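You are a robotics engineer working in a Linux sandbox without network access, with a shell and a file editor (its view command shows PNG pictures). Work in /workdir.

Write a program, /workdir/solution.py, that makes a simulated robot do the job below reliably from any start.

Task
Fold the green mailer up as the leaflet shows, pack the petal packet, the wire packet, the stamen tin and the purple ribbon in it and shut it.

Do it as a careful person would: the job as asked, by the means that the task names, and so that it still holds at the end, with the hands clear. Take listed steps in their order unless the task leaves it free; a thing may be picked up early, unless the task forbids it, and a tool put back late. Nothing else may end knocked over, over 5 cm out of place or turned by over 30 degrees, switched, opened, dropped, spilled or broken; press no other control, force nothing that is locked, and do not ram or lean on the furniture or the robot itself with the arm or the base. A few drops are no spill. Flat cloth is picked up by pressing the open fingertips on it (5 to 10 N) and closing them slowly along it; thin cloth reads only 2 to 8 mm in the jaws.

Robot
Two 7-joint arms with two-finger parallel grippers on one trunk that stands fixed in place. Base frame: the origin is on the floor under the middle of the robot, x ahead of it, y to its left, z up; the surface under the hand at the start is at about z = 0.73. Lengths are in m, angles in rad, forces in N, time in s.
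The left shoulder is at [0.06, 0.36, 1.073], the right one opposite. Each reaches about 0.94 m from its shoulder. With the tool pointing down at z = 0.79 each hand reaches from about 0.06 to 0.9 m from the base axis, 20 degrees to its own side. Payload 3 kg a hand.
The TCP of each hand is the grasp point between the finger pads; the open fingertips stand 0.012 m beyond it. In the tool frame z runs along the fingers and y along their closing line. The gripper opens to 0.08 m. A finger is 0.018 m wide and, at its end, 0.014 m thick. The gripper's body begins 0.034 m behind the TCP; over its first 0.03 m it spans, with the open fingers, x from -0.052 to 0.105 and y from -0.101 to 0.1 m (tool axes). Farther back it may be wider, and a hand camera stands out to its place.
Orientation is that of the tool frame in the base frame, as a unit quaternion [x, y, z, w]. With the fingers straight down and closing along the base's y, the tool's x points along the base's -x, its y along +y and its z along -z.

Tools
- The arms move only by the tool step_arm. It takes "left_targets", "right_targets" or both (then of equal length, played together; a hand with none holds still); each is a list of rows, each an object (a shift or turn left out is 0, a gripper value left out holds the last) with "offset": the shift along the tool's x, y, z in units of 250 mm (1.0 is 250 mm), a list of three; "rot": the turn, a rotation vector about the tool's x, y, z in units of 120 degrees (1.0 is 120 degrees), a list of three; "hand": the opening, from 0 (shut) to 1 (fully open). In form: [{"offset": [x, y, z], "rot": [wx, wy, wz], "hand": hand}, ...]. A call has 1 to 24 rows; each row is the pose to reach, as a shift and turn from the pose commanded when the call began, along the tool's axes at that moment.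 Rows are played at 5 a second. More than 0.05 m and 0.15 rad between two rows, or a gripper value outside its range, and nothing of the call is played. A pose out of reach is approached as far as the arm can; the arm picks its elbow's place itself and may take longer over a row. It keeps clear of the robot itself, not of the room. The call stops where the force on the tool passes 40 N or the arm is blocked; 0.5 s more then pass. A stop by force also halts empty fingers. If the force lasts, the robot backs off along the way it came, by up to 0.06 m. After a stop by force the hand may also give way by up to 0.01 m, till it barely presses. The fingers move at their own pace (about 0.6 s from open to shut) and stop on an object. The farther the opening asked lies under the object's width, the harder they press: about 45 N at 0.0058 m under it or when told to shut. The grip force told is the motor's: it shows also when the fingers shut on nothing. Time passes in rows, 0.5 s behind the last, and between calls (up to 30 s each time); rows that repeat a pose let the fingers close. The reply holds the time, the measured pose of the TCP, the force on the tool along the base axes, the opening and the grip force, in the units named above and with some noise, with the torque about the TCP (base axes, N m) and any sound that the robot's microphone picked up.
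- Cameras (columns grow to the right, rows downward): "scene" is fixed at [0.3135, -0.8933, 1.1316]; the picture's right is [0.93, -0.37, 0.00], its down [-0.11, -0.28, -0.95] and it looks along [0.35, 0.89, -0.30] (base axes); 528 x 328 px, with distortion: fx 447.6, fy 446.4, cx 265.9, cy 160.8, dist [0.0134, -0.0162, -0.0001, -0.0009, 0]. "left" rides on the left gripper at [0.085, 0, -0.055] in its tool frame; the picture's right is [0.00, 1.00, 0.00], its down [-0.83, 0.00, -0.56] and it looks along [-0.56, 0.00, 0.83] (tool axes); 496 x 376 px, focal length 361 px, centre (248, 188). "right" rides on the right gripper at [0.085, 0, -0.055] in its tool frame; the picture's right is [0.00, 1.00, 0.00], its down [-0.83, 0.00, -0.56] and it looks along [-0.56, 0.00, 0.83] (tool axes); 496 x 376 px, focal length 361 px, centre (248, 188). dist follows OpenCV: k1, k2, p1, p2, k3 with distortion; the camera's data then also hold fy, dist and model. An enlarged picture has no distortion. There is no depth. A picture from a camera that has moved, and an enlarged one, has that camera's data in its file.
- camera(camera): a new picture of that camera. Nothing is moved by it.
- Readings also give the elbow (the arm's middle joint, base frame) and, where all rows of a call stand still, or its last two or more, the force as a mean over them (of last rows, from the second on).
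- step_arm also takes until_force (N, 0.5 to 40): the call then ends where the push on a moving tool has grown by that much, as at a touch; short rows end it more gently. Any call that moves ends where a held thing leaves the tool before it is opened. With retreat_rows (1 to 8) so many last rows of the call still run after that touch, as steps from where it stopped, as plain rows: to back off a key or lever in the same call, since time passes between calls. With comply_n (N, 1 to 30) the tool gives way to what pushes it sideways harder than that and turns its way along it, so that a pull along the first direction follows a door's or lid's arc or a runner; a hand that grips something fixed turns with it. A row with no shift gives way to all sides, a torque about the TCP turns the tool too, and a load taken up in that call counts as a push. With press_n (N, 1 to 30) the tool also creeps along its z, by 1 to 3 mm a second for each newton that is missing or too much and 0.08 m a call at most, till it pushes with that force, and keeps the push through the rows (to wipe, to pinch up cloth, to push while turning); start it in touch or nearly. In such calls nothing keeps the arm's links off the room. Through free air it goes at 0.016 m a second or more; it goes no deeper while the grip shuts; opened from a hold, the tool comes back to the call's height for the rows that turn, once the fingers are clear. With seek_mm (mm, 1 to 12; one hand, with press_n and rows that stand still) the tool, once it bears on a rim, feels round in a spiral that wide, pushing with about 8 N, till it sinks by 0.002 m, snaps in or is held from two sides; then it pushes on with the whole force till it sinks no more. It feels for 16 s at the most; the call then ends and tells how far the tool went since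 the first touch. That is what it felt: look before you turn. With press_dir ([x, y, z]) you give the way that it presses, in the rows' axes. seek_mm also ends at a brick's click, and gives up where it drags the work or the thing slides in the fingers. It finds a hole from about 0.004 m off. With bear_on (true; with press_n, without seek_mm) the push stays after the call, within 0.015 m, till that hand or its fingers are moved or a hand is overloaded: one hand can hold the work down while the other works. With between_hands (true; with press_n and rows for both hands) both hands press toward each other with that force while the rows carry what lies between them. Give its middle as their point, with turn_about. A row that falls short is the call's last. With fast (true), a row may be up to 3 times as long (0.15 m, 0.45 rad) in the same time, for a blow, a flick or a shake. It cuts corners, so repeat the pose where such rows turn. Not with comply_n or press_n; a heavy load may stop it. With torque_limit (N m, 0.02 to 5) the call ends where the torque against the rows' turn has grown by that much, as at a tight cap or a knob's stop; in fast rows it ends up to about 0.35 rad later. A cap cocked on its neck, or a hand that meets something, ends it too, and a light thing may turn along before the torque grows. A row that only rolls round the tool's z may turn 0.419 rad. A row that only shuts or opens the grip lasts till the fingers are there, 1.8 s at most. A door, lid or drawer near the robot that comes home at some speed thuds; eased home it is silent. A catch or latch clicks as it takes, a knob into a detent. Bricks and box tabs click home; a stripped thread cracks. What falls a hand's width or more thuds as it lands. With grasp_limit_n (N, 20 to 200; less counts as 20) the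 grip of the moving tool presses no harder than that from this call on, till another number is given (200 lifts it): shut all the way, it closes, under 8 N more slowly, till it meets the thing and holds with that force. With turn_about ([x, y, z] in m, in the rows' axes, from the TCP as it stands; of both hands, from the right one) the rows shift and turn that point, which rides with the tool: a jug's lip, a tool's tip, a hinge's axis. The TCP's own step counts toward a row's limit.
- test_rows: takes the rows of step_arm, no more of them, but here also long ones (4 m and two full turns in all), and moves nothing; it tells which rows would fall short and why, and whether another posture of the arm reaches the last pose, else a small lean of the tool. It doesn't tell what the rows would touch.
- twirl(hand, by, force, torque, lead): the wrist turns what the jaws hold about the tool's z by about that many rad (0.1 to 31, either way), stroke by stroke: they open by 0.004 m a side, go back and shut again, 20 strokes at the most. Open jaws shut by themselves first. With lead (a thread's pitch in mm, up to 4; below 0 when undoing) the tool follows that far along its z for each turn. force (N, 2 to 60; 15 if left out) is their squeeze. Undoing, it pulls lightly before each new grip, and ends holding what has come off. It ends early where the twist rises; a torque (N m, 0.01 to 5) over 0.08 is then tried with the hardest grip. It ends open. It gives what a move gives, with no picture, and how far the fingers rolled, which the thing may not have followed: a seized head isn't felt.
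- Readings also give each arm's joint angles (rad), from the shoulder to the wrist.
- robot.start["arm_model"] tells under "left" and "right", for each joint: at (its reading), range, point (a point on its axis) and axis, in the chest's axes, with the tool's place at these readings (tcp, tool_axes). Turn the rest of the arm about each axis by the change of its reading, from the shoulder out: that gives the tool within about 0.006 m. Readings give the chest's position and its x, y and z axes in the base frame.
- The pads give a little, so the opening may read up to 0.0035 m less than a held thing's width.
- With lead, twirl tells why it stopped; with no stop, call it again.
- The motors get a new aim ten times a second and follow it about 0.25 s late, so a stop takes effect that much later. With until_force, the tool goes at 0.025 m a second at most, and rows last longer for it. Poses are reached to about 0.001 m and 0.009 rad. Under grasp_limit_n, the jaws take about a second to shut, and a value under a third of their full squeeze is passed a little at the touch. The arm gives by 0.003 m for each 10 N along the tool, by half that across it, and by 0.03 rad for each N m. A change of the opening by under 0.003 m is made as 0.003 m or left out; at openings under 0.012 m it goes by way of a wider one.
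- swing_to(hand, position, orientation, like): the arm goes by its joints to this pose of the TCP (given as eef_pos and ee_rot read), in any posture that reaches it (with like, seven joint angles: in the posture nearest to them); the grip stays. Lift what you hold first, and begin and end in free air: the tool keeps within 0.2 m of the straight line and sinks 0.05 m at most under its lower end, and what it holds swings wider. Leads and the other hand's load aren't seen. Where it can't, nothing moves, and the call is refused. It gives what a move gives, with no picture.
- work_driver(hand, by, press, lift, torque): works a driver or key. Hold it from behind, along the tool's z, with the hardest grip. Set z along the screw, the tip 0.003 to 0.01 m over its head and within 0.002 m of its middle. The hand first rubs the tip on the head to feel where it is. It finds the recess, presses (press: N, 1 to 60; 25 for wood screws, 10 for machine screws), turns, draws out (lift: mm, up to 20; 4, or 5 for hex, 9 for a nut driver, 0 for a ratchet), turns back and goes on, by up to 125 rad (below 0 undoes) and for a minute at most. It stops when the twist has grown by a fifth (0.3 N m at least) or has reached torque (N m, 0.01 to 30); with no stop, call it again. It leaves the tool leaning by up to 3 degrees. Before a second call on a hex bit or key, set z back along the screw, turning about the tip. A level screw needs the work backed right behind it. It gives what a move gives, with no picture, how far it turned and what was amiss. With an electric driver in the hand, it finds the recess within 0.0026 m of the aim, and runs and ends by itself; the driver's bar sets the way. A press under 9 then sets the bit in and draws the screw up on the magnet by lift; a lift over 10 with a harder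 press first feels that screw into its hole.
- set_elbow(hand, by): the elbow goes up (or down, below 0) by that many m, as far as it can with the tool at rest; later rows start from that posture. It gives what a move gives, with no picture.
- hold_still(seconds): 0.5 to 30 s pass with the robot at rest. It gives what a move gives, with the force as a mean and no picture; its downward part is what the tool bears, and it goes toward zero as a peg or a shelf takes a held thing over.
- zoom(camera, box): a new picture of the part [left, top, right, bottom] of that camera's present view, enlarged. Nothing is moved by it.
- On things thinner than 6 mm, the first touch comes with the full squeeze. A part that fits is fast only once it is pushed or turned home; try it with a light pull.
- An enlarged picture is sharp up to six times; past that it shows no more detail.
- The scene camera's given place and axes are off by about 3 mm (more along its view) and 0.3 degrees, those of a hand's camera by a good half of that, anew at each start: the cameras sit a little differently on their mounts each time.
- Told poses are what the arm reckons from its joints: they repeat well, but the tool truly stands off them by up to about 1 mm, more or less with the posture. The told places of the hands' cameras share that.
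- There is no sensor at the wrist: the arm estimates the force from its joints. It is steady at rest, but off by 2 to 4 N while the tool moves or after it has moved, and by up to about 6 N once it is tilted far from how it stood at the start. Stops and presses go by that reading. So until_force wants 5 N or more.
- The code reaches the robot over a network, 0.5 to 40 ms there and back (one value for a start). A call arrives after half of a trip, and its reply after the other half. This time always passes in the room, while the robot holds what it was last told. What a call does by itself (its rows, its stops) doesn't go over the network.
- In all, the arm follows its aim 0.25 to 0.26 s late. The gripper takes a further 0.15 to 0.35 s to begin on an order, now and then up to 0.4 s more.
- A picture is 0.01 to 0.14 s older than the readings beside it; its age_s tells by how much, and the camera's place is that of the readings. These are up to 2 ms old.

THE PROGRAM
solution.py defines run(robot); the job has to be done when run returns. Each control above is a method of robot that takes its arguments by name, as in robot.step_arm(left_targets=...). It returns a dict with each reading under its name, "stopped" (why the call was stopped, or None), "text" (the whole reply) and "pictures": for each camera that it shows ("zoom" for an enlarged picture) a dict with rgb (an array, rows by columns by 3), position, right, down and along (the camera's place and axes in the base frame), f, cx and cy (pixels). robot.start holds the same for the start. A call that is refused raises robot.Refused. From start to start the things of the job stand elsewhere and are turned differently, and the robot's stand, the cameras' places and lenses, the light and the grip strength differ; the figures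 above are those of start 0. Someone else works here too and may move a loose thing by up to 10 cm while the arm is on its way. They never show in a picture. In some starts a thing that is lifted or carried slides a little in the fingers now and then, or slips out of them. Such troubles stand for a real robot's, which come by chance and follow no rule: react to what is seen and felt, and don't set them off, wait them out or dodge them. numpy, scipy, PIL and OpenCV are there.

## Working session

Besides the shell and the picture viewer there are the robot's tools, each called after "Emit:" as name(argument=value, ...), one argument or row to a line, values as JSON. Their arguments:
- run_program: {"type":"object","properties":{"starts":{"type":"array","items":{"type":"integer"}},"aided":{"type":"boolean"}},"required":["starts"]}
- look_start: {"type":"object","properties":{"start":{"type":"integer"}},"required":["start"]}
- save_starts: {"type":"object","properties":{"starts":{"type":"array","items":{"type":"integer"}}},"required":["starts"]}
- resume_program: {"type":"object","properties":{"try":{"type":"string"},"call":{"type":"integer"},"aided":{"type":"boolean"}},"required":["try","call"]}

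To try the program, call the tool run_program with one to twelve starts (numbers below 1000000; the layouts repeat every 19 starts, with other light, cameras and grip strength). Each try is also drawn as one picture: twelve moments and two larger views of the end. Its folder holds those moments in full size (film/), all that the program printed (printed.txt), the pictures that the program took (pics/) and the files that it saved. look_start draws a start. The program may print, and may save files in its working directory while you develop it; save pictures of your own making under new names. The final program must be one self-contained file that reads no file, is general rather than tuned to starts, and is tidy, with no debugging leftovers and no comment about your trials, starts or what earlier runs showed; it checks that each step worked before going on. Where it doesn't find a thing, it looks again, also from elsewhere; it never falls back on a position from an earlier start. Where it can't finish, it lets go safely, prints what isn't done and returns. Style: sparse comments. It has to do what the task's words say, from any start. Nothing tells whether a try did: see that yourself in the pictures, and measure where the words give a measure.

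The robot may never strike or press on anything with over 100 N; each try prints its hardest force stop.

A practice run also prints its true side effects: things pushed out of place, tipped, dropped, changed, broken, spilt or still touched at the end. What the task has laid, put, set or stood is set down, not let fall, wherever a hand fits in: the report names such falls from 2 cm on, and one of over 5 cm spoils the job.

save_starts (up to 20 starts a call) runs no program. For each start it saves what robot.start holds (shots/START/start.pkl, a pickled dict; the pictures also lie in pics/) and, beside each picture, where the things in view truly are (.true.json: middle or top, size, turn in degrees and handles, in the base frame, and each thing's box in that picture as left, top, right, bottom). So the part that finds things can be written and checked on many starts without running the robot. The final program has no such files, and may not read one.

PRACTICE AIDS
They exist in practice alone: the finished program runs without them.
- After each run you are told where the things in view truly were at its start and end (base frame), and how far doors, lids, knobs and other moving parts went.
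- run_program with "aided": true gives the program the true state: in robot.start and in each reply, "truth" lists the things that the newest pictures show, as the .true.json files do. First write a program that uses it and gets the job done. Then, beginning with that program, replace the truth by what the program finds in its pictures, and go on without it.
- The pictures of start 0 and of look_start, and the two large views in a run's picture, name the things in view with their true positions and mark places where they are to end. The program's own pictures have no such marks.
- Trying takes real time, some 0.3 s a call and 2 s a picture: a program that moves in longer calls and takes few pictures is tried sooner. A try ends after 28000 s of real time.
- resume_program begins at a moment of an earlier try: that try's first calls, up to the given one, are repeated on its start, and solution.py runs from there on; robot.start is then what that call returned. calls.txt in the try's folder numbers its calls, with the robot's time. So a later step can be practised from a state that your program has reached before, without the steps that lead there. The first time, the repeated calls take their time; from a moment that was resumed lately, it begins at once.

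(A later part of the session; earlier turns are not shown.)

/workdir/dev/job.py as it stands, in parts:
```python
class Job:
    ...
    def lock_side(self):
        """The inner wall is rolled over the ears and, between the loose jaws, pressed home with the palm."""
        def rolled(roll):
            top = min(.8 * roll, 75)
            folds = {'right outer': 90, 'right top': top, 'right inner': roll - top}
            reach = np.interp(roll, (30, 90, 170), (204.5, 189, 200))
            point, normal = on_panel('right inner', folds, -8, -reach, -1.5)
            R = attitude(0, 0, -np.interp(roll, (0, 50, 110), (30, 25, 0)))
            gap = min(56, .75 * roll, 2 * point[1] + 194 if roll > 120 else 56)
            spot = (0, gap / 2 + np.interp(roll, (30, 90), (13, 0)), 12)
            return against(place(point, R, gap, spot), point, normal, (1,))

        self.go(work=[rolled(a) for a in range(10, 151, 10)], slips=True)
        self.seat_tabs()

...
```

Emit:
run_program(
  starts=[6,10,11,16,18,4],
  aided=true,
)

```text
start 6: the program ran to its end; ended at 428 s after 244 calls; force stops 1, the hardest at 40 N; side effects: parcel front is still touched; parcel left inner is still touched; parcel left roll is still touched; picture: runs/072_start6/film.png
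truly, at the start (base frame, m): green mailer middle [0.364, -0.179, 0.731], turned -81.0 degrees; petal packet middle [0.659, 0.26, 0.745], turned -79.0 degrees; green mailer inside top [0.368, -0.178, 0.733], turned -81.0 degrees; wire packet middle [0.576, 0.243, 0.744], turned -79.0 degrees; stamen tin middle [0.631, 0.398, 0.745], turned -169.0 degrees; purple ribbon middle [0.548, 0.381, 0.745], turned 11.0 degrees; parts board middle [0.608, 0.311, 0.733], turned -169.0 degrees; green mailer left back ear middle [0.428, -0.049, 0.731], turned to 0.0 degrees (shut 90.0, open 0.0); green mailer left outer wall middle [0.344, -0.056, 0.731], turned to -0.0 degrees (shut 90.0, open 0.0); green mailer left wall top middle [0.338, -0.024, 0.731], turned to 0.0 degrees (shut 90.0, open 0.0); green mailer left inner wall middle [0.333, 0.008, 0.731], turned to 0.0 degrees (shut 90.0, open 0.0); green mailer left lid wing middle [0.515, -0.046, 0.731], turned to 0.0 degrees (shut 90.0, open 0.0); green mailer back wall middle [0.449, -0.165, 0.731], turned to -0.0 degrees (shut 90.0, open 0.0); green mailer left front ear middle [0.262, -0.077, 0.731], turned to -0.0 degrees (shut 90.0, open 0.0); green mailer lid middle [0.531, -0.151, 0.731], turned to -0.0 degrees (shut 90.0, open 0.0); green mailer front wall middle [0.28, -0.193, 0.731], turned to 0.0 degrees (shut 90.0, open 0.0)
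truly, at the end (base frame, m): green mailer middle [0.512, -0.219, 0.731], turned -90.0 degrees; petal packet middle [0.659, 0.26, 0.745], turned -79.0 degrees; green mailer inside top [0.516, -0.218, 0.733], turned -90.0 degrees; wire packet middle [0.576, 0.243, 0.744], turned -79.0 degrees; stamen tin middle [0.631, 0.398, 0.745], turned -169.0 degrees; purple ribbon middle [0.548, 0.381, 0.745], turned 11.0 degrees; green mailer left outer wall middle [0.511, -0.123, 0.761], turned to 89.8 degrees (shut 90.0, open 0.0); green mailer left inner wall middle [0.511, -0.13, 0.763], turned to 108.2 degrees (shut 90.0, open 0.0); green mailer left front ear middle [0.479, -0.126, 0.76], turned to 89.5 degrees (shut 90.0, open 0.0); green mailer left wall top middle [0.511, -0.126, 0.791], turned to 69.7 degrees (shut 90.0, open 0.0); green mailer left back ear middle [0.543, -0.126, 0.759], turned to 89.5 degrees (shut 90.0, open 0.0); green mailer right front ear middle [0.48, -0.311, 0.76], turned to 89.5 degrees (shut 90.0, open 0.0); green mailer front wall middle [0.454, -0.219, 0.76], turned to 88.5 degrees (shut 90.0, open 0.0); green mailer right inner wall middle [0.512, -0.307, 0.762], turned to 93.5 degrees (shut 90.0, open 0.0); green mailer right outer wall middle [0.512, -0.315, 0.761], turned to 89.5 degrees (shut 90.0, open 0.0); green mailer right back ear middle [0.544, -0.311, 0.759], turned to 89.5 degrees (shut 90.0, open 0.0)
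truly, parts that move: green mailer left back ear turns from 90 (shut) to 0 (open) degrees: 0 at the start, -72.9 to 156.8 on the way, 89.5 at the end; green mailer left outer wall turns from 90 (shut) to 0 (open) degrees: -0 at the start, -0 to 90.4 on the way, 89.8 at the end; green mailer left wall top turns from 90 (shut) to 0 (open) degrees: 0 at the start, -0.5 to 99.1 on the way, 69.7 at the end; green mailer left inner wall turns from 90 (shut) to 0 (open) degrees: 0 at the start, -0.1 to 108.7 on the way, 108.2 at the end; green mailer left lid wing turns from 90 (shut) to 0 (open) degrees: 0 at the start, 0 to 0.1 on the way, 0.1 at the end; green mailer back wall turns from 90 (shut) to 0 (open) degrees: -0 at the start, -0 to 160.6 on the way, 89.6 at the end; green mailer left front ear turns from 90 (shut) to 0 (open) degrees: -0 at the start, -16.6 to 148.1 on the way, 89.5 at the end; green mailer lid turns from 90 (shut) to 0 (open) degrees: -0 at the start, -4.4 to 3.2 on the way, 1.1 at the end
[22] SETBACK in pinch a hand was stopped: stopped in row 7 (left hand): the force on the tool passed its limit at 40 N (the readings t=28 L[-3,-1,1] off(7.4,-0.7,-0.3) 
[241] SETBACK the tabs did not click t=428 L[1,-6,9]w14.4/3N R[2,2,0]w3.0/32N off(-1.4,0.2,0.3)

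start 10: the program ran to its end; ended at 421 s after 238 calls; force stops 1, the hardest at 40 N; side effects: parcel front is still touched; parcel right inner is still touched; parcel right roll is still touched; picture: runs/072_start10/film.png
truly, at the start (base frame, m): green mailer middle [0.482, -0.216, 0.731], turned -56.0 degrees; petal packet middle [0.577, 0.074, 0.745], turned 171.0 degrees; green mailer inside top [0.485, -0.214, 0.733], turned -56.0 degrees; wire packet middle [0.59, 0.158, 0.744], turned 171.0 degrees; stamen tin middle [0.716, 0.052, 0.745], turned 81.0 degrees; purple ribbon middle [0.729, 0.136, 0.745], turned -99.0 degrees; green mailer right outer wall middle [0.551, -0.32, 0.731], turned to -0.0 degrees (shut 90.0, open 0.0); parts board middle [0.643, 0.104, 0.733], turned 81.0 degrees; green mailer right front ear middle [0.477, -0.36, 0.731], turned to -0.0 degrees (shut 90.0, open 0.0); green mailer right wall top middle [0.569, -0.347, 0.731], turned to 0.0 degrees (shut 90.0, open 0.0); green mailer right inner wall middle [0.587, -0.373, 0.731], turned to 0.0 degrees (shut 90.0, open 0.0); green mailer front wall middle [0.411, -0.263, 0.731], turned to 0.0 degrees (shut 90.0, open 0.0); green mailer right back ear middle [0.617, -0.267, 0.731], turned to 0.0 degrees (shut 90.0, open 0.0); green mailer back wall middle [0.553, -0.168, 0.731], turned to -0.0 degrees (shut 90.0, open 0.0); green mailer left lid wing middle [0.565, -0.033, 0.731], turned to 0.0 degrees (shut 90.0, open 0.0); green mailer right lid wing middle [0.682, -0.209, 0.731], turned to 0.0 degrees (shut 90.0, open 0.0)
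truly, at the end (base frame, m): green mailer middle [0.513, -0.245, 0.731], turned -90.0 degrees; petal packet middle [0.578, 0.076, 0.745], turned 172.0 degrees; green mailer inside top [0.517, -0.245, 0.733], turned -90.0 degrees; wire packet middle [0.59, 0.16, 0.744], turned 172.0 degrees; stamen tin middle [0.716, 0.056, 0.745], turned 82.0 degrees; purple ribbon middle [0.729, 0.14, 0.745], turned -98.0 degrees; green mailer right outer wall middle [0.513, -0.341, 0.761], turned to 89.9 degrees (shut 90.0, open 0.0); green mailer right inner wall middle [0.513, -0.333, 0.763], turned to 109.0 degrees (shut 90.0, open 0.0); green mailer right front ear middle [0.48, -0.337, 0.76], turned to 89.5 degrees (shut 90.0, open 0.0); green mailer right wall top middle [0.513, -0.337, 0.791], turned to 69.5 degrees (shut 90.0, open 0.0); green mailer right back ear middle [0.546, -0.337, 0.76], turned to 89.5 degrees (shut 90.0, open 0.0); green mailer front wall middle [0.456, -0.244, 0.76], turned to 88.2 degrees (shut 90.0, open 0.0); green mailer left front ear middle [0.455, -0.127, 0.759], turned to -3.4 degrees (shut 90.0, open 0.0); green mailer left outer wall middle [0.513, -0.12, 0.732], turned to 0.9 degrees (shut 90.0, open 0.0); green mailer right lid wing middle [0.573, -0.351, 0.845], turned to 0.2 degrees (shut 90.0, open 0.0); green mailer back wall middle [0.571, -0.245, 0.761], turned to 86.8 degrees (shut 90.0, open 0.0)
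truly, parts that move: green mailer right outer wall turns from 90 (shut) to 0 (open) degrees: -0 at the start, -0 to 90.2 on the way, 89.9 at the end; green mailer right front ear turns from 90 (shut) to 0 (open) degrees: -0 at the start, -16.2 to 147.7 on the way, 89.5 at the end; green mailer right wall top turns from 90 (shut) to 0 (open) degrees: 0 at the start, -0.1 to 98.1 on the way, 69.5 at the end; green mailer right inner wall turns from 90 (shut) to 0 (open) degrees: 0 at the start, -0.1 to 109.3 on the way, 109 at the end; green mailer front wall turns from 90 (shut) to 0 (open) degrees: 0 at the start, -2.9 to 142.2 on the way, 88.2 at the end; green mailer right back ear turns from 90 (shut) to 0 (open) degrees: 0 at the start, -70.1 to 152.8 on the way, 89.5 at the end; green mailer back wall turns from 90 (shut) to 0 (open) degrees: -0 at the start, -0 to 159.7 on the way, 86.8 at the end; green mailer left lid wing turns from 90 (shut) to 0 (open) degrees: 0 at the start, 0 to 0.2 on the way, 0.2 at the end
[70] SETBACK in pinch a hand was stopped: stopped in row 5 (left hand): the force on the tool passed its limit at 40 N (the readings t=110 L[-3,1,11] off(14.4,0.2,-0.3) 
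[235] SETBACK the tabs did not click t=421 L[-2,-3,-2]w2.9/24N R[1,7,14]w15.0/5N off(0.9,3.5,-0.1)

start 11: the program ran to its end; ended at 353 s after 199 calls; force stops 2, the hardest at 40 N; side effects: parcel front is still touched; parcel right inner is still touched; parcel right roll is still touched; picture: runs/072_start11/film.png
truly, at the start (base frame, m): green mailer middle [0.581, -0.259, 0.731], turned -125.0 degrees; petal packet middle [0.578, 0.128, 0.745], turned -105.0 degrees; green mailer inside top [0.584, -0.261, 0.733], turned -125.0 degrees; wire packet middle [0.496, 0.149, 0.744], turned -105.0 degrees; stamen tin middle [0.613, 0.263, 0.745], turned 165.0 degrees; purple ribbon middle [0.531, 0.285, 0.745], turned -15.0 degrees; green mailer front wall middle [0.511, -0.21, 0.731], turned to 0.0 degrees (shut 90.0, open 0.0); green mailer left outer wall middle [0.652, -0.156, 0.731], turned to -0.0 degrees (shut 90.0, open 0.0); green mailer left front ear middle [0.579, -0.114, 0.731], turned to -0.0 degrees (shut 90.0, open 0.0); green mailer back wall middle [0.651, -0.308, 0.731], turned to -0.0 degrees (shut 90.0, open 0.0); green mailer left wall top middle [0.671, -0.13, 0.731], turned to 0.0 degrees (shut 90.0, open 0.0); green mailer left back ear middle [0.717, -0.211, 0.731], turned to 0.0 degrees (shut 90.0, open 0.0); green mailer right outer wall middle [0.509, -0.361, 0.731], turned to -0.0 degrees (shut 90.0, open 0.0); green mailer right front ear middle [0.445, -0.307, 0.731], turned to -0.0 degrees (shut 90.0, open 0.0); green mailer left inner wall middle [0.689, -0.103, 0.731], turned to 0.0 degrees (shut 90.0, open 0.0); parts board middle [0.554, 0.196, 0.733], turned 165.0 degrees
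truly, at the end (base frame, m): green mailer middle [0.513, -0.22, 0.731], turned -90.0 degrees; petal packet middle [0.578, 0.128, 0.745], turned -105.0 degrees; green mailer inside top [0.517, -0.22, 0.733], turned -90.0 degrees; wire packet middle [0.496, 0.149, 0.744], turned -105.0 degrees; stamen tin middle [0.613, 0.263, 0.745], turned 165.0 degrees; purple ribbon middle [0.531, 0.285, 0.745], turned -15.0 degrees; green mailer right outer wall middle [0.513, -0.316, 0.761], turned to 89.7 degrees (shut 90.0, open 0.0); green mailer right inner wall middle [0.513, -0.307, 0.763], turned to 106.6 degrees (shut 90.0, open 0.0); green mailer right front ear middle [0.48, -0.312, 0.76], turned to 89.5 degrees (shut 90.0, open 0.0); green mailer right wall top middle [0.513, -0.312, 0.791], turned to 69.8 degrees (shut 90.0, open 0.0); green mailer right back ear middle [0.546, -0.312, 0.761], turned to 89.5 degrees (shut 90.0, open 0.0); green mailer left front ear middle [0.454, -0.102, 0.759], turned to -3.2 degrees (shut 90.0, open 0.0); green mailer front wall middle [0.455, -0.22, 0.76], turned to 87.9 degrees (shut 90.0, open 0.0); green mailer left outer wall middle [0.512, -0.095, 0.732], turned to 0.8 degrees (shut 90.0, open 0.0); green mailer right lid wing middle [0.574, -0.325, 0.845], turned to 0.2 degrees (shut 90.0, open 0.0); green mailer back wall middle [0.571, -0.219, 0.761], turned to 86.7 degrees (shut 90.0, open 0.0)
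truly, parts that move: green mailer front wall turns from 90 (shut) to 0 (open) degrees: 0 at the start, -2 to 142.1 on the way, 87.9 at the end; green mailer left outer wall turns from 90 (shut) to 0 (open) degrees: -0 at the start, -0 to 2.7 on the way, 0.8 at the end; green mailer left front ear turns from 90 (shut) to 0 (open) degrees: -0 at the start, -15.9 to 0.1 on the way, -3.2 at the end; green mailer back wall turns from 90 (shut) to 0 (open) degrees: -0 at the start, -0 to 160 on the way, 86.7 at the end; green mailer left wall top turns from 90 (shut) to 0 (open) degrees: 0 at the start, -0.5 to 3.2 on the way, 1.3 at the end; green mailer left back ear turns from 90 (shut) to 0 (open) degrees: 0 at the start, -71.1 to 0.3 on the way, -39.6 at the end; green mailer right outer wall turns from 90 (shut) to 0 (open) degrees: -0 at the start, -0 to 90.4 on the way, 89.7 at the end; green mailer right front ear turns from 90 (shut) to 0 (open) degrees: -0 at the start, -15.9 to 148.3 on the way, 89.5 at the end
[19] SETBACK in pinch a hand was stopped: stopped in row 1 (right hand): the force on the tool passed its limit at 40 N (the reading t=22 R[2,-2,-2] off(4.9,0.6,0.3) 
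[31] SETBACK in pinch a hand was stopped: stopped in row 5 (right hand): the force on the tool passed its limit at 40 N (the reading t=39 R[1,1,2] off(12.4,0.5,0.7) 
[196] SETBACK the tabs did not click t=352 L[0,-5,0]w2.9/28N R[-1,3,10]w14.2/4N off(0.6,0.5,0.2)

start 16: the program ran to its end; ended at 288 s after 156 calls; force stops 0; side effects: parcel front is still touched; parcel right side is still touched; parcel right inner is still touched; parcel right roll is still touched; picture: runs/072_start16/film.png
truly, at the start (base frame, m): green mailer middle [0.536, -0.187, 0.731], turned -86.0 degrees; petal packet middle [0.84, 0.08, 0.745], turned -87.0 degrees; green mailer inside top [0.54, -0.187, 0.733], turned -86.0 degrees; wire packet middle [0.755, 0.075, 0.744], turned -87.0 degrees; stamen tin middle [0.833, 0.22, 0.745], turned -177.0 degrees; purple ribbon middle [0.748, 0.215, 0.745], turned 3.0 degrees; green mailer front wall middle [0.451, -0.193, 0.731], turned to -0.0 degrees (shut 90.0, open 0.0); green mailer left outer wall middle [0.528, -0.062, 0.731], turned to -0.0 degrees (shut 90.0, open 0.0); green mailer left front ear middle [0.444, -0.076, 0.731], turned to -0.0 degrees (shut 90.0, open 0.0); green mailer back wall middle [0.622, -0.181, 0.731], turned to -0.0 degrees (shut 90.0, open 0.0); green mailer left wall top middle [0.525, -0.03, 0.731], turned to 0.0 degrees (shut 90.0, open 0.0); green mailer left back ear middle [0.612, -0.064, 0.731], turned to 0.0 degrees (shut 90.0, open 0.0); green mailer left inner wall middle [0.523, 0.002, 0.731], turned to 0.0 degrees (shut 90.0, open 0.0); green mailer right front ear middle [0.461, -0.31, 0.731], turned to -0.0 degrees (shut 90.0, open 0.0); green mailer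 right outer wall middle [0.545, -0.312, 0.731], turned to -0.0 degrees (shut 90.0, open 0.0); green mailer right back ear middle [0.629, -0.298, 0.731], turned to 0.0 degrees (shut 90.0, open 0.0)
truly, at the end (base frame, m): green mailer middle [0.511, -0.224, 0.731], turned -90.0 degrees; petal packet middle [0.84, 0.08, 0.745], turned -87.0 degrees; green mailer inside top [0.515, -0.224, 0.733], turned -90.0 degrees; green mailer right outer wall middle [0.511, -0.319, 0.761], turned to 90.4 degrees (shut 90.0, open 0.0); green mailer right inner wall middle [0.511, -0.31, 0.763], turned to 103.7 degrees (shut 90.0, open 0.0); green mailer right front ear middle [0.479, -0.316, 0.76], turned to 90.0 degrees (shut 90.0, open 0.0); green mailer right wall top middle [0.511, -0.316, 0.791], turned to 70.0 degrees (shut 90.0, open 0.0); green mailer right back ear middle [0.544, -0.316, 0.76], turned to 90.0 degrees (shut 90.0, open 0.0); green mailer left front ear middle [0.452, -0.106, 0.759], turned to -3.7 degrees (shut 90.0, open 0.0); green mailer front wall middle [0.454, -0.224, 0.76], turned to 87.9 degrees (shut 90.0, open 0.0); green mailer left outer wall middle [0.511, -0.099, 0.732], turned to 0.8 degrees (shut 90.0, open 0.0); green mailer right lid wing middle [0.573, -0.329, 0.845], turned to 0.1 degrees (shut 90.0, open 0.0); green mailer back wall middle [0.569, -0.224, 0.761], turned to 87.0 degrees (shut 90.0, open 0.0); green mailer lid middle [0.573, -0.224, 0.844], turned to 1.1 degrees (shut 90.0, open 0.0); green mailer left inner wall middle [0.511, -0.034, 0.734], turned to 1.2 degrees (shut 90.0, open 0.0); green mailer tuck flap middle [0.576, -0.224, 0.925], turned to 0.1 degrees (shut 90.0, open 0.0)
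truly, parts that move: green mailer front wall turns from 90 (shut) to 0 (open) degrees: -0 at the start, -3 to 142.4 on the way, 87.9 at the end; green mailer left outer wall turns from 90 (shut) to 0 (open) degrees: -0 at the start, -0 to 3.2 on the way, 0.8 at the end; green mailer left front ear turns from 90 (shut) to 0 (open) degrees: -0 at the start, -16.6 to -0 on the way, -3.7 at the end; green mailer back wall turns from 90 (shut) to 0 (open) degrees: -0 at the start, -0 to 160.2 on the way, 87 at the end; green mailer left wall top turns from 90 (shut) to 0 (open) degrees: 0 at the start, -0.4 to 3 on the way, 1.3 at the end; green mailer left back ear turns from 90 (shut) to 0 (open) degrees: 0 at the start, -71.6 to 0.2 on the way, -39.9 at the end; green mailer left inner wall turns from 90 (shut) to 0 (open) degrees: 0 at the start, 0 to 2.3 on the way, 1.2 at the end; green mailer right front ear turns from 90 (shut) to 0 (open) degrees: -0 at the start, -16.6 to 147.4 on the way, 90 at the end
[153] SETBACK the tabs did not click t=288 L[-2,2,2]w2.7/43N R[3,2,12]w13.9/5N off(-0.8,1.4,-0.1)

start 18: the program ran to its end; ended at 109 s after 68 calls; force stops 1, the hardest at 40 N; side effects: parcel front is still touched; parcel lid is still touched; picture: runs/072_start18/film.png
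truly, at the start (base frame, m): green mailer middle [0.428, -0.243, 0.731], turned -65.0 degrees; petal packet middle [0.606, 0.288, 0.745], turned 66.0 degrees; green mailer inside top [0.432, -0.241, 0.733], turned -65.0 degrees; wire packet middle [0.684, 0.253, 0.744], turned 66.0 degrees; stamen tin middle [0.549, 0.161, 0.745], turned -24.0 degrees; purple ribbon middle [0.626, 0.126, 0.745], turned 156.0 degrees; green mailer back wall middle [0.505, -0.206, 0.731], turned to -0.0 degrees (shut 90.0, open 0.0); green mailer lid middle [0.581, -0.171, 0.731], turned to -0.0 degrees (shut 90.0, open 0.0); green mailer left back ear middle [0.454, -0.101, 0.731], turned to 0.0 degrees (shut 90.0, open 0.0); green mailer left lid wing middle [0.537, -0.075, 0.731], turned to 0.0 degrees (shut 90.0, open 0.0); parts board middle [0.618, 0.217, 0.733], turned -24.0 degrees; green mailer left outer wall middle [0.375, -0.13, 0.731], turned to -0.0 degrees (shut 90.0, open 0.0); green mailer right back ear middle [0.554, -0.313, 0.731], turned to 0.0 degrees (shut 90.0, open 0.0); green mailer right lid wing middle [0.627, -0.266, 0.731], turned to 0.0 degrees (shut 90.0, open 0.0); green mailer tuck flap middle [0.654, -0.136, 0.731], turned to -0.0 degrees (shut 90.0, open 0.0); green mailer left wall top middle [0.361, -0.1, 0.731], turned to 0.0 degrees (shut 90.0, open 0.0)
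truly, at the end (base frame, m): green mailer middle [0.471, -0.249, 0.79], turned -91.0 degrees; green mailer inside top [0.473, -0.249, 0.786], turned -91.0 degrees; stamen tin middle [0.549, 0.161, 0.745], turned -24.0 degrees; purple ribbon middle [0.626, 0.126, 0.745], turned 156.0 degrees; green mailer right lid wing middle [0.591, -0.357, 0.732], turned to 0.8 degrees (shut 90.0, open 0.0); green mailer left front ear middle [0.462, -0.132, 0.873], turned to 0.0 degrees (shut 90.0, open 0.0); green mailer front wall middle [0.46, -0.249, 0.874], turned to 2.4 degrees (shut 90.0, open 0.0); green mailer lid middle [0.592, -0.252, 0.731], turned to 2.5 degrees (shut 90.0, open 0.0); green mailer right back ear middle [0.505, -0.367, 0.733], turned to 0.3 degrees (shut 90.0, open 0.0); green mailer back wall middle [0.508, -0.25, 0.733], turned to 79.1 degrees (shut 90.0, open 0.0); green mailer tuck flap middle [0.672, -0.253, 0.732], turned to 0.1 degrees (shut 90.0, open 0.0); green mailer left outer wall middle [0.474, -0.124, 0.79], turned to 0.1 degrees (shut 90.0, open 0.0); green mailer right outer wall middle [0.469, -0.374, 0.79], turned to 0.3 degrees (shut 90.0, open 0.0); green mailer right wall top middle [0.468, -0.407, 0.79], turned to -0.0 degrees (shut 90.0, open 0.0); green mailer left inner wall middle [0.475, -0.06, 0.79], turned to -0.0 degrees (shut 90.0, open 0.0); green mailer right inner wall middle [0.468, -0.438, 0.79], turned to -0.0 degrees (shut 90.0, open 0.0)
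truly, parts that move: green mailer back wall turns from 90 (shut) to 0 (open) degrees: -0 at the start, -0 to 79.1 on the way, 79.1 at the end; green mailer lid turns from 90 (shut) to 0 (open) degrees: -0 at the start, -0 to 2.5 on the way, 2.5 at the end; green mailer left back ear turns from 90 (shut) to 0 (open) degrees: 0 at the start, 0 to 0.1 on the way, 0.1 at the end; green mailer left lid wing turns from 90 (shut) to 0 (open) degrees: 0 at the start, 0 to 0 on the way, 0 at the end; green mailer left outer wall turns from 90 (shut) to 0 (open) degrees: -0 at the start, -0 to 0.7 on the way, 0.1 at the end; green mailer right back ear turns from 90 (shut) to 0 (open) degrees: 0 at the start, 0 to 0.3 on the way, 0.3 at the end; green mailer right lid wing turns from 90 (shut) to 0 (open) degrees: 0 at the start, 0 to 0.8 on the way, 0.8 at the end; green mailer tuck flap turns from 90 (shut) to 0 (open) degrees: -0 at the start, -0 to 0.1 on the way, 0.1 at the end
[20] SETBACK in pinch a hand was stopped: stopped in row 5 (left hand): the force on the tool passed its limit at 40 N (the readings t=24 L[0,0,2] off(8.0,0.4,-0.6) 
[65] SETBACK the left hand fell short t=109 L[-4,-1,4]w3.0/22N R[3,-1,16]w0.0/17N off(66.5,0.6,-1.5) tilt82

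start 4: the program ran to its end; ended at 310 s after 177 calls; force stops 0; side effects: parcel front is still touched; parcel right side is still touched; parcel right inner is still touched; parcel right roll is still touched; picture: runs/072_start4/film.png
truly, at the start (base frame, m): green mailer middle [0.555, -0.101, 0.731], turned -98.0 degrees; petal packet middle [0.691, 0.232, 0.745], turned -139.0 degrees; green mailer inside top [0.559, -0.101, 0.733], turned -98.0 degrees; wire packet middle [0.636, 0.297, 0.744], turned -139.0 degrees; stamen tin middle [0.797, 0.324, 0.745], turned 131.0 degrees; purple ribbon middle [0.742, 0.388, 0.745], turned -49.0 degrees; green mailer back wall middle [0.64, -0.113, 0.731], turned to -0.0 degrees (shut 90.0, open 0.0); green mailer right back ear middle [0.621, -0.229, 0.731], turned to 0.0 degrees (shut 90.0, open 0.0); green mailer right lid wing middle [0.708, -0.23, 0.731], turned to 0.0 degrees (shut 90.0, open 0.0); green mailer lid middle [0.723, -0.125, 0.731], turned to -0.0 degrees (shut 90.0, open 0.0); green mailer right outer wall middle [0.537, -0.224, 0.731], turned to -0.0 degrees (shut 90.0, open 0.0); green mailer tuck flap middle [0.802, -0.137, 0.731], turned to -0.0 degrees (shut 90.0, open 0.0); green mailer right wall top middle [0.532, -0.256, 0.731], turned to 0.0 degrees (shut 90.0, open 0.0); green mailer left lid wing middle [0.739, -0.021, 0.731], turned to 0.0 degrees (shut 90.0, open 0.0); green mailer left back ear middle [0.655, 0.003, 0.731], turned to 0.0 degrees (shut 90.0, open 0.0); green mailer right inner wall middle [0.527, -0.288, 0.731], turned to 0.0 degrees (shut 90.0, open 0.0)
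truly, at the end (base frame, m): green mailer middle [0.512, -0.22, 0.731], turned -90.0 degrees; petal packet middle [0.691, 0.232, 0.745], turned -139.0 degrees; green mailer inside top [0.516, -0.22, 0.733], turned -90.0 degrees; wire packet middle [0.636, 0.297, 0.744], turned -139.0 degrees; stamen tin middle [0.797, 0.324, 0.745], turned 131.0 degrees; purple ribbon middle [0.742, 0.388, 0.745], turned -49.0 degrees; green mailer right inner wall middle [0.511, -0.307, 0.763], turned to 102.3 degrees (shut 90.0, open 0.0); green mailer right outer wall middle [0.511, -0.316, 0.761], turned to 89.4 degrees (shut 90.0, open 0.0); green mailer right front ear middle [0.479, -0.312, 0.76], turned to 89.5 degrees (shut 90.0, open 0.0); green mailer right wall top middle [0.511, -0.313, 0.791], turned to 71.6 degrees (shut 90.0, open 0.0); green mailer right back ear middle [0.545, -0.313, 0.761], turned to 89.4 degrees (shut 90.0, open 0.0); green mailer front wall middle [0.455, -0.22, 0.76], turned to 88.0 degrees (shut 90.0, open 0.0); green mailer left front ear middle [0.455, -0.102, 0.759], turned to -0.4 degrees (shut 90.0, open 0.0); green mailer left outer wall middle [0.513, -0.095, 0.732], turned to 0.9 degrees (shut 90.0, open 0.0); green mailer back wall middle [0.57, -0.22, 0.761], turned to 86.5 degrees (shut 90.0, open 0.0); green mailer right lid wing middle [0.573, -0.326, 0.845], turned to 0.1 degrees (shut 90.0, open 0.0)
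truly, parts that move: green mailer back wall turns from 90 (shut) to 0 (open) degrees: -0 at the start, -0 to 159.8 on the way, 86.5 at the end; green mailer right back ear turns from 90 (shut) to 0 (open) degrees: 0 at the start, -70.6 to 153.8 on the way, 89.4 at the end; green mailer right lid wing turns from 90 (shut) to 0 (open) degrees: 0 at the start, 0 to 0.7 on the way, 0.1 at the end; green mailer lid turns from 90 (shut) to 0 (open) degrees: -0 at the start, -3.9 to 2.7 on the way, 1.4 at the end; green mailer right outer wall turns from 90 (shut) to 0 (open) degrees: -0 at the start, -0 to 90.4 on the way, 89.4 at the end; green mailer tuck flap turns from 90 (shut) to 0 (open) degrees: -0 at the start, -0 to 0.1 on the way, 0.1 at the end; green mailer right wall top turns from 90 (shut) to 0 (open) degrees: 0 at the start, -0.1 to 98.4 on the way, 71.6 at the end; green mailer left lid wing turns from 90 (shut) to 0 (open) degrees: 0 at the start, 0 to 0.1 on the way, 0.1 at the end
[174] SETBACK the tabs did not click t=310 L[2,-2,-3]w2.9/21N R[3,6,14]w15.1/5N off(-1.0,0.1,-0.4)
```

```bash
cd /workdir; for s in 6 11 16; do echo "=== $s"; awk '/== side/{p=1} /== lock_side/{p=0} p' runs/072_start$s/log.txt | sed 's/ t=[0-9]*//; s/seat_tabs/st/' | cut -c1-140; done | head -130; tail -6 runs/072_start18/log.txt | cut -c1-220
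```

```text
=== 6
[135] == side1 L[0,0,3]w3.0/32N R[2,0,0]w0.0/25N off(0.4,1.0,0.3) 
[136]   lock_side L[0,-2,3]w3.0/32N R[0,1,3] off(-0.5,0.3,-0.2) rbe=90 ro=89 rt=98 ri=49
[137]   st L[-1,-1,5]w3.0/32N R[2,-1,1] off(-0.5,0.2,-0.2) ri=41
[138]   st L[0,-3,3]w3.0/32N R[1,0,2] off(-0.6,0.2,-0.1) ri=51
[139]   st L[0,-1,3]w3.0/31N R[2,-1,2]e(-0.4,0.0,1.7|0.9)w19.6/23N off(-0.4,0.5,-0.2) rt=91 ri=71
[140]   st L[1,-3,3]w3.0/32N R[-1,4,8]w18.1/15N off(-0.5,0.2,-0.2) rt=88 ri=77
[141]   st L[0,-4,4]w3.0/32N R[-2,2,9]w14.8/11N off(-0.5,0.2,-0.2) rt=76 ri=94
[142]   st L[0,-3,4]w3.0/31N R[-2,1,8]w14.8/11N off(-0.5,0.2,-0.2) 
[143]   press L[0,-4,4]w3.0/32N R[0,3,16]w15.2/11N off(-0.5,0.2,-0.2) 
[144]   press L[1,-5,2]w3.0/31N R[2,4,17]w15.2/12N off(-0.4,0.2,-0.2) 
[145]   press L[1,-4,2]w3.0/32N R[2,4,18]w15.2/12N off(-0.4,0.2,-0.2) 
[146]   press L[0,-4,3]w3.0/31N R[4,4,17]w15.5/13N off(-0.4,0.2,-0.2) 
[147]   press L[0,-4,4]w3.0/32N R[4,3,17]w15.2/13N off(-0.4,0.2,-0.2) ri=96
[148]   press L[-1,-3,4]w3.0/31N R[5,4,17]w14.8/13N off(-0.4,0.1,-0.2) rt=74 ri=98
[149]   press L[1,-5,3]w3.0/31N R[4,2,13]w13.7/4N off(-0.6,-0.1,-0.1) rt=71 ri=103
[150]   press L[1,-5,3]w3.0/32N R[5,3,18]w13.7/4N off(-0.6,-0.1,-0.2) 
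[151]   press L[-1,-3,4]w3.0/31N R[7,4,19]w13.7/5N off(-0.6,-0.1,-0.2) 
[152]   press L[0,-4,3]w3.0/32N R[5,0,24]w13.7/4N off(-0.7,-0.1,-0.3) 
[153]   st L[0,-4,4]w3.0/31N R[5,3,27]w14.1/5N off(-0.7,-0.0,-0.3) ro=90
[154]   st L[0,-4,4]w3.0/32N R[5,5,26]w14.8/7N off(-0.7,-0.1,-0.3) rt=70 ri=105
[155]   st L[0,-4,3]w3.0/31N R[5,7,24]w14.8/7N off(-0.7,-0.1,-0.3) 
[156]   st L[0,-5,2]w3.0/32N R[4,9,26]w14.8/8N off(-0.7,-0.2,-0.3) 
    > 157 stopped in row 2 (right hand): the held thing left the tool; the commanded pose is now the measured one
[158]   st L[0,-3,0]w3.0/32N R[0,-1,-1] off(1.1,1.2,0.2) tilt1 
[159]   press L[-1,-4,0]w3.0/31N R[1,0,1] off(0.3,1.1,0.0) 
[160]   press L[-2,-4,0]w3.0/31N R[2,1,4]e(0.5,0.2,1.8|0.3) off(0.1,0.8,-0.1) 
[161]   press L[-2,-5,0]w3.0/31N R[4,2,9] off(0.1,0.8,-0.1) 
[162]   press L[-1,-6,-1]w3.0/32N R[0,1,16]w12.9/2N off(0.1,0.8,-0.1) 
[163]   st L[-1,-5,-1]w3.0/31N R[3,2,15]w13.3/3N off(0.1,0.8,-0.1) 
[164]   st L[-2,-5,0]w3.0/31N R[3,4,14]w13.7/5N off(-0.1,0.8,-0.1) ri=106
[165]   st L[-2,-6,0]w3.0/32N R[2,6,14]w14.1/5N off(-0.2,0.6,-0.0) 
[166]   st L[-2,-8,-1]w3.0/32N R[1,7,13]w14.1/5N off(-0.2,0.2,0.0) 
[167]   st L[0,-1,1]w3.0/31N R[1,0,0] off(1.3,1.7,0.3) tilt1 rt=77 ri=102
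[168]   press L[-1,-1,1]w3.0/31N R[1,0,2] off(0.8,1.2,0.3) 
[169]   press L[-1,-1,2]w3.0/32N R[1,-2,2] off(0.8,1.3,0.3) rt=79 ri=100
    > 170 heard: click, click
[170]   press L[-1,-2,0]w3.0/31N R[3,-1,9] off(0.7,1.5,0.2) back=88
[171]   press L[-1,-2,1]w3.0/32N R[3,-2,12] off(0.7,1.5,0.2) rt=81
[172]   press L[0,-2,0]w3.0/32N R[3,0,16] off(0.6,1.5,0.2) rt=86 ri=94
[173]   press L[0,-2,0]w3.0/31N R[5,-2,18] off(0.6,1.5,0.2) 
[174]   st L[-2,-2,0]w3.0/32N R[1,-1,0] off(0.6,1.0,0.2) 
[175]   st L[-1,-2,1]w3.0/31N R[0,-1,0] off(0.6,1.3,0.2) 
[207] == side2 L[-1,0,2]w0.0/22N R[0,0,1]w3.0/31N off(-0.9,-0.1,0.0) 
[208]   lock_side L[0,-3,2] R[1,2,1]w3.0/31N off(-1.4,0.6,0.3) lo=89 lt=98 li=48
[209]   st L[-1,-1,-1] R[2,0,1]w3.0/32N off(-1.4,0.2,0.3) li=42
[210]   st L[-1,-2,-1] R[1,1,0]w3.0/32N off(-1.4,0.4,0.3) lo=90 li=50
[211]   st L[-2,-1,3]e(0.5,-0.4,2.3|0.6)w19.2/22N R[2,-2,1]w3.0/31N off(-0.9,-0.4,0.0) lt=89 li=73
[212]   st L[0,-2,4]e(0.3,-1.0,2.4|0.8)w18.1/13N R[2,3,1]w3.0/32N off(-1.2,0.8,0.2) lt=85 li=80
    > 213 stopped in row 1 (left hand): the held thing left the tool; the commanded pose is now the measured one
[214]   st L[0,-1,0] R[1,0,1]w3.0/31N off(-1.1,-0.2,0.1) lt=70 li=108
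[215]   st L[0,-1,0] R[1,0,3]w3.0/31N off(-1.1,-0.4,0.1) 
[216]   press L[0,-2,0] R[2,2,0]w3.0/31N off(-1.4,0.0,0.3) 
[217]   press L[0,-4,4] R[1,3,0]w3.0/31N off(-1.6,0.5,0.4) 
[218]   press L[2,-4,8] R[1,3,2]w3.0/31N off(-1.6,0.5,0.4) 
[219]   press L[1,-5,12] R[1,3,1]w3.0/32N off(-1.6,0.5,0.4) 
[220]   st L[1,-3,12]w14.1/3N R[1,3,1]w3.0/31N off(-1.6,0.5,0.4) 
[221]   st L[3,-5,10]w14.4/3N R[1,3,1]w3.0/32N off(-1.6,0.6,0.4) 
[222]   st L[2,-8,10]w14.4/4N R[1,4,2]w3.0/32N off(-1.6,1.0,0.5) 
[223]   st L[1,-6,11]w14.4/4N R[1,5,2]w3.0/31N off(-1.9,1.6,0.6) 
[224]   st L[1,0,0] R[1,-1,0]w3.0/31N off(-1.1,-0.9,0.1) 
[225]   press L[0,0,0] R[0,-1,1]w3.0/32N off(-1.1,-0.2,0.1) 
[226]   press L[1,1,3]e(1.0,-0.8,2.2|0.4) R[1,0,0]w3.0/31N off(-1.1,-0.2,0.1) 
[227]   press L[1,-2,8] R[1,0,0]w3.0/32N off(-1.4,-0.2,0.3) 
[228]   press L[-1,-1,12] R[1,0,0]w3.0/31N off(-1.4,-0.2,0.3) 
[229]   st L[0,-1,10]w14.1/2N R[1,0,0]w3.0/31N off(-1.4,-0.2,0.3) 
[230]   st L[1,-4,10]w14.4/3N R[0,0,0]w3.0/32N off(-1.4,-0.1,0.3) 
[231]   st L[2,-4,10]w14.4/3N R[0,1,0]w3.0/32N off(-1.4,0.0,0.3) 
[232]   st L[1,-7,8]w14.4/4N R[1,3,0]w3.0/31N off(-1.4,0.8,0.3) 
[233]   st L[0,1,-2] R[1,-1,0]w3.0/32N off(-1.4,-1.3,0.3) 
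[234]   press L[0,-1,0] R[1,-1,2]w3.0/32N off(-1.3,-0.2,0.2) 
[235]   press L[-1,-1,2]e(1.0,-0.8,1.9|0.3) R[2,-1,0]w3.0/32N off(-1.1,-0.2,0.1) 
[236]   press L[0,-1,7] R[2,0,0]w3.0/31N off(-1.4,-0.2,0.3) 
[237]   press L[0,-2,10] R[2,0,0]w3.0/32N off(-1.4,-0.2,0.3) 
[238]   st L[1,-1,10] R[2,0,0]w3.0/32N off(-1.4,-0.2,0.3) 
[239]   st L[2,-2,10]w14.1/2N R[2,0,0]w3.0/32N off(-1.4,-0.2,0.3) 
[240]   st L[2,-3,10]w14.1/2N R[1,0,0]w3.0/31N off(-1.4,-0.1,0.3) 
[241]   st L[1,-6,9]w14.4/3N R[2,2,0]w3.0/32N off(-1.4,0.2,0.3) 
[241] SETBACK the tabs did not click L[1,-6,9]w14.4/3N R[2,2,0]w3.0/32N off(-1.4,0.2,0.3) 
=== 11
[161] == side1 L[1,2,4]w2.9/27N R[1,-3,1]w0.0/22N off(0.3,0.6,0.4) 
[162]   lock_side L[2,-1,2]e(-0.6,-0.7,1.3|0.3)w2.9/28N R[-1,-1,0] off(-0.2,0.1,0.1) rbe=89 ro=89 rt=98 ri=51
[163]   st L[1,-1,3]e(-0.6,-0.7,1.2|0.3)w2.9/28N R[-1,-1,-1] off(-0.6,-0.2,-0.1) rt=97 ri=43
[164]   st L[0,-2,3]e(-0.6,-0.9,1.2|0.3)w2.9/27N R[-1,0,-2] off(-0.7,-0.6,-0.3) ri=51
[165]   st L[0,-2,3]w2.9/28N R[-1,-1,2]e(0.6,-0.5,1.5|0.8)w19.4/20N off(-0.2,-0.1,0.1) rt=89 ri=73
[166]   st L[1,-3,4]e(-0.2,-0.9,1.2|0.2)w2.9/28N R[-1,4,5]w18.9/9N off(-0.5,-0.4,-0.2) ri=76
[167]   st L[0,-3,4]e(-0.2,-1.2,1.2|0.2)w2.9/28N R[-2,5,6]w18.2/15N off(-0.2,-0.8,0.0) rt=87 ri=78
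[168]   st L[1,-4,3]w2.9/28N R[-2,5,7]w18.2/14N off(-0.2,-0.8,0.0) 
[169]   press L[2,-4,2]w2.9/28N R[1,5,14]w18.1/14N off(-0.2,-0.8,0.0) 
[170]   press L[0,-3,4]w2.9/28N R[0,5,20]w17.9/14N off(-0.2,-0.8,0.0) 
[171]   st L[3,-7,1]w2.9/27N R[-2,9,22]w18.5/15N off(-0.2,-0.8,0.0) 
[172]   st L[1,-3,4]e(-0.2,-1.2,0.9|0.2)w2.9/28N R[0,7,18]w19.0/16N off(-0.1,-0.9,-0.0) ri=80
[173]   st L[2,-4,3]w2.9/28N R[1,11,18]w19.2/18N off(-0.3,-1.0,-0.1) rt=85
[174]   st L[2,-7,2]w2.9/28N R[-1,11,16]w19.8/19N off(-0.5,-1.8,-0.2) 
[175]   st L[0,-2,4]w2.9/27N R[-1,0,5]e(0.1,0.2,2.0|0.2)w14.8/8N off(-0.5,-0.0,-0.2) rt=76 ri=95
[176]   press L[-1,-2,5]w2.9/27N R[0,3,11]w15.0/8N off(-0.5,-0.0,-0.2) 
[177]   press L[0,-3,4]w2.9/28N R[3,2,11]w15.2/9N off(-0.5,-0.0,-0.2) 
[178]   press L[2,-5,2]w2.9/28N R[2,2,12]w15.5/10N off(-0.5,-0.0,-0.2) 
[179]   press L[-1,-2,5]w2.9/27N R[4,3,13]w15.7/10N off(-0.5,-0.0,-0.2) 
[180]   press L[0,-3,4]w2.9/28N R[5,3,13]w15.9/10N off(-0.5,-0.0,-0.2) 
[181]   press L[2,-5,2]w2.9/27N R[5,4,14]w15.9/11N off(-0.5,-0.0,-0.2) 
[182]   press L[0,-3,4]w2.9/28N R[8,4,13]w15.9/11N off(-0.5,-0.0,-0.2) 
[183]   press L[0,-4,4]w2.9/27N R[4,4,20]w15.9/10N off(-0.5,-0.0,-0.2) 
[184]   st L[0,-3,4]w2.9/27N R[3,6,22]w15.7/10N off(-0.5,-0.0,-0.2) ro=90 rt=73 ri=98
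[185]   st L[0,-4,3]w2.9/28N R[4,8,21]w15.7/10N off(-0.6,-0.2,-0.2) 
[186]   st L[1,-5,3]w2.9/27N R[5,10,20]w16.0/10N off(-0.7,-0.5,-0.2) 
[187]   st L[0,-5,3]w2.9/28N R[2,11,19]w16.1/11N off(-0.7,-0.6,-0.3) ri=100
    > 188 stopped in row 1 (right hand): the held thing left the tool; the commanded pose is now the measured one
[189]   st L[0,-1,2]w2.9/28N R[-1,-1,-2] off(1.3,1.2,0.2) back=87 rt=70 ri=106
[190]   press L[-1,-1,2]w2.9/27N R[0,-1,-1] off(0.9,1.0,0.2) 
[191]   press L[-1,-1,2]w2.9/27N R[2,-1,2]e(0.7,-0.4,2.1|0.3) off(0.6,1.1,0.2) 
[192]   press L[-2,0,2]w2.9/28N R[1,-2,10] off(0.6,1.1,0.2) 
[193]   st L[-1,-1,1]w2.9/28N R[1,-1,11] off(0.6,1.2,0.2) 
[194]   st L[0,-2,0]w2.9/28N R[-1,1,11]w13.9/3N off(0.6,1.2,0.2) 
[195]   st L[-1,-2,2]w2.9/27N R[2,3,9]w14.2/4N off(0.6,0.9,0.1) 
[196]   st L[0,-5,0]w2.9/28N R[-1,3,10]w14.2/4N off(0.6,0.5,0.2) 
[196] SETBACK the tabs did not click L[0,-5,0]w2.9/28N R[-1,3,10]w14.2/4N off(0.6,0.5,0.2) 
=== 16
[121] == side1 L[-1,4,4]w2.7/43N R[0,0,-1]w0.0/30N off(0.4,1.1,0.2) 
[122]   lock_side L[0,-1,4]w2.7/43N R[-1,2,2] off(-0.2,0.4,0.0) ro=89 rt=98 ri=51
    > 123 right hand out of reach, approached as far as the arm can: row 1 (row 1: the arm would meet the other arm; short by 0.009 m and 0.
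[123]   st L[-1,0,4]w2.7/43N R[0,3,1] off(-0.2,0.3,0.0) 
    > 124 right hand out of reach, approached as far as the arm can: row 1 (row 1: the arm would meet the other arm; short by 0.006 m and 0.
[124]   st L[-1,-2,3]w2.7/42N R[0,3,0] off(-0.6,-0.7,-0.2) ri=54
    > 125 right hand out of reach, approached as far as the arm can: row 1 (row 1: the arm would meet the other arm; short by 0.004 m and 0.
[125]   st L[0,-2,4]e(-0.8,-1.2,0.8|0.3)w2.7/43N R[1,3,0] off(-0.6,-0.9,-0.3) ri=60
[126]   st L[1,-4,3]e(-0.9,-1.1,0.7|0.4)w2.7/43N R[-2,4,14]w18.9/21N off(-0.6,-0.8,-0.2) rt=92 ri=70
[127]   st L[1,-3,3]e(-0.9,-1.1,0.7|0.4)w2.7/43N R[-4,5,15]w17.8/24N off(-0.6,-0.8,-0.2) rt=89 ri=75
[128]   st L[-1,-1,4]e(-0.9,-1.1,0.7|0.4)w2.7/42N R[-2,4,13]w17.8/24N off(-0.6,-0.8,-0.2) 
[129]   press L[1,-4,2]e(-0.9,-1.1,0.7|0.3)w2.7/43N R[-3,7,29]w17.8/23N off(-0.6,-0.8,-0.2) 
[62]   press t=104 L[0,-2,0]w2.9/22N R[1,1,15]w0.0/17N off(-0.5,-0.2,-0.1) 
[63]   press t=105 L[0,-2,0]w2.9/21N R[1,1,18]w0.0/17N off(-0.5,-0.2,-0.1) 
    > 64 left hand out of reach, approached as far as the arm can: row 16 (row 16: joint 6, 7 at its end (1 is at the shoulder); short by 0.013 m and 0.035 rad)
    > 65 left hand out of reach, approached as far as the arm can: row 1 (row 1: joint 6, 7 at its end (1 is at the shoulder); short by 0.03 m and 0.122 rad)
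[65]   crease_back t=109 L[-4,-1,4]w3.0/22N R[3,-1,16]w0.0/17N off(66.5,0.6,-1.5) tilt82 front=2 back=79 lid=2
[65] SETBACK the left hand fell short t=109 L[-4,-1,4]w3.0/22N R[3,-1,16]w0.0/17N off(66.5,0.6,-1.5) tilt82 
```

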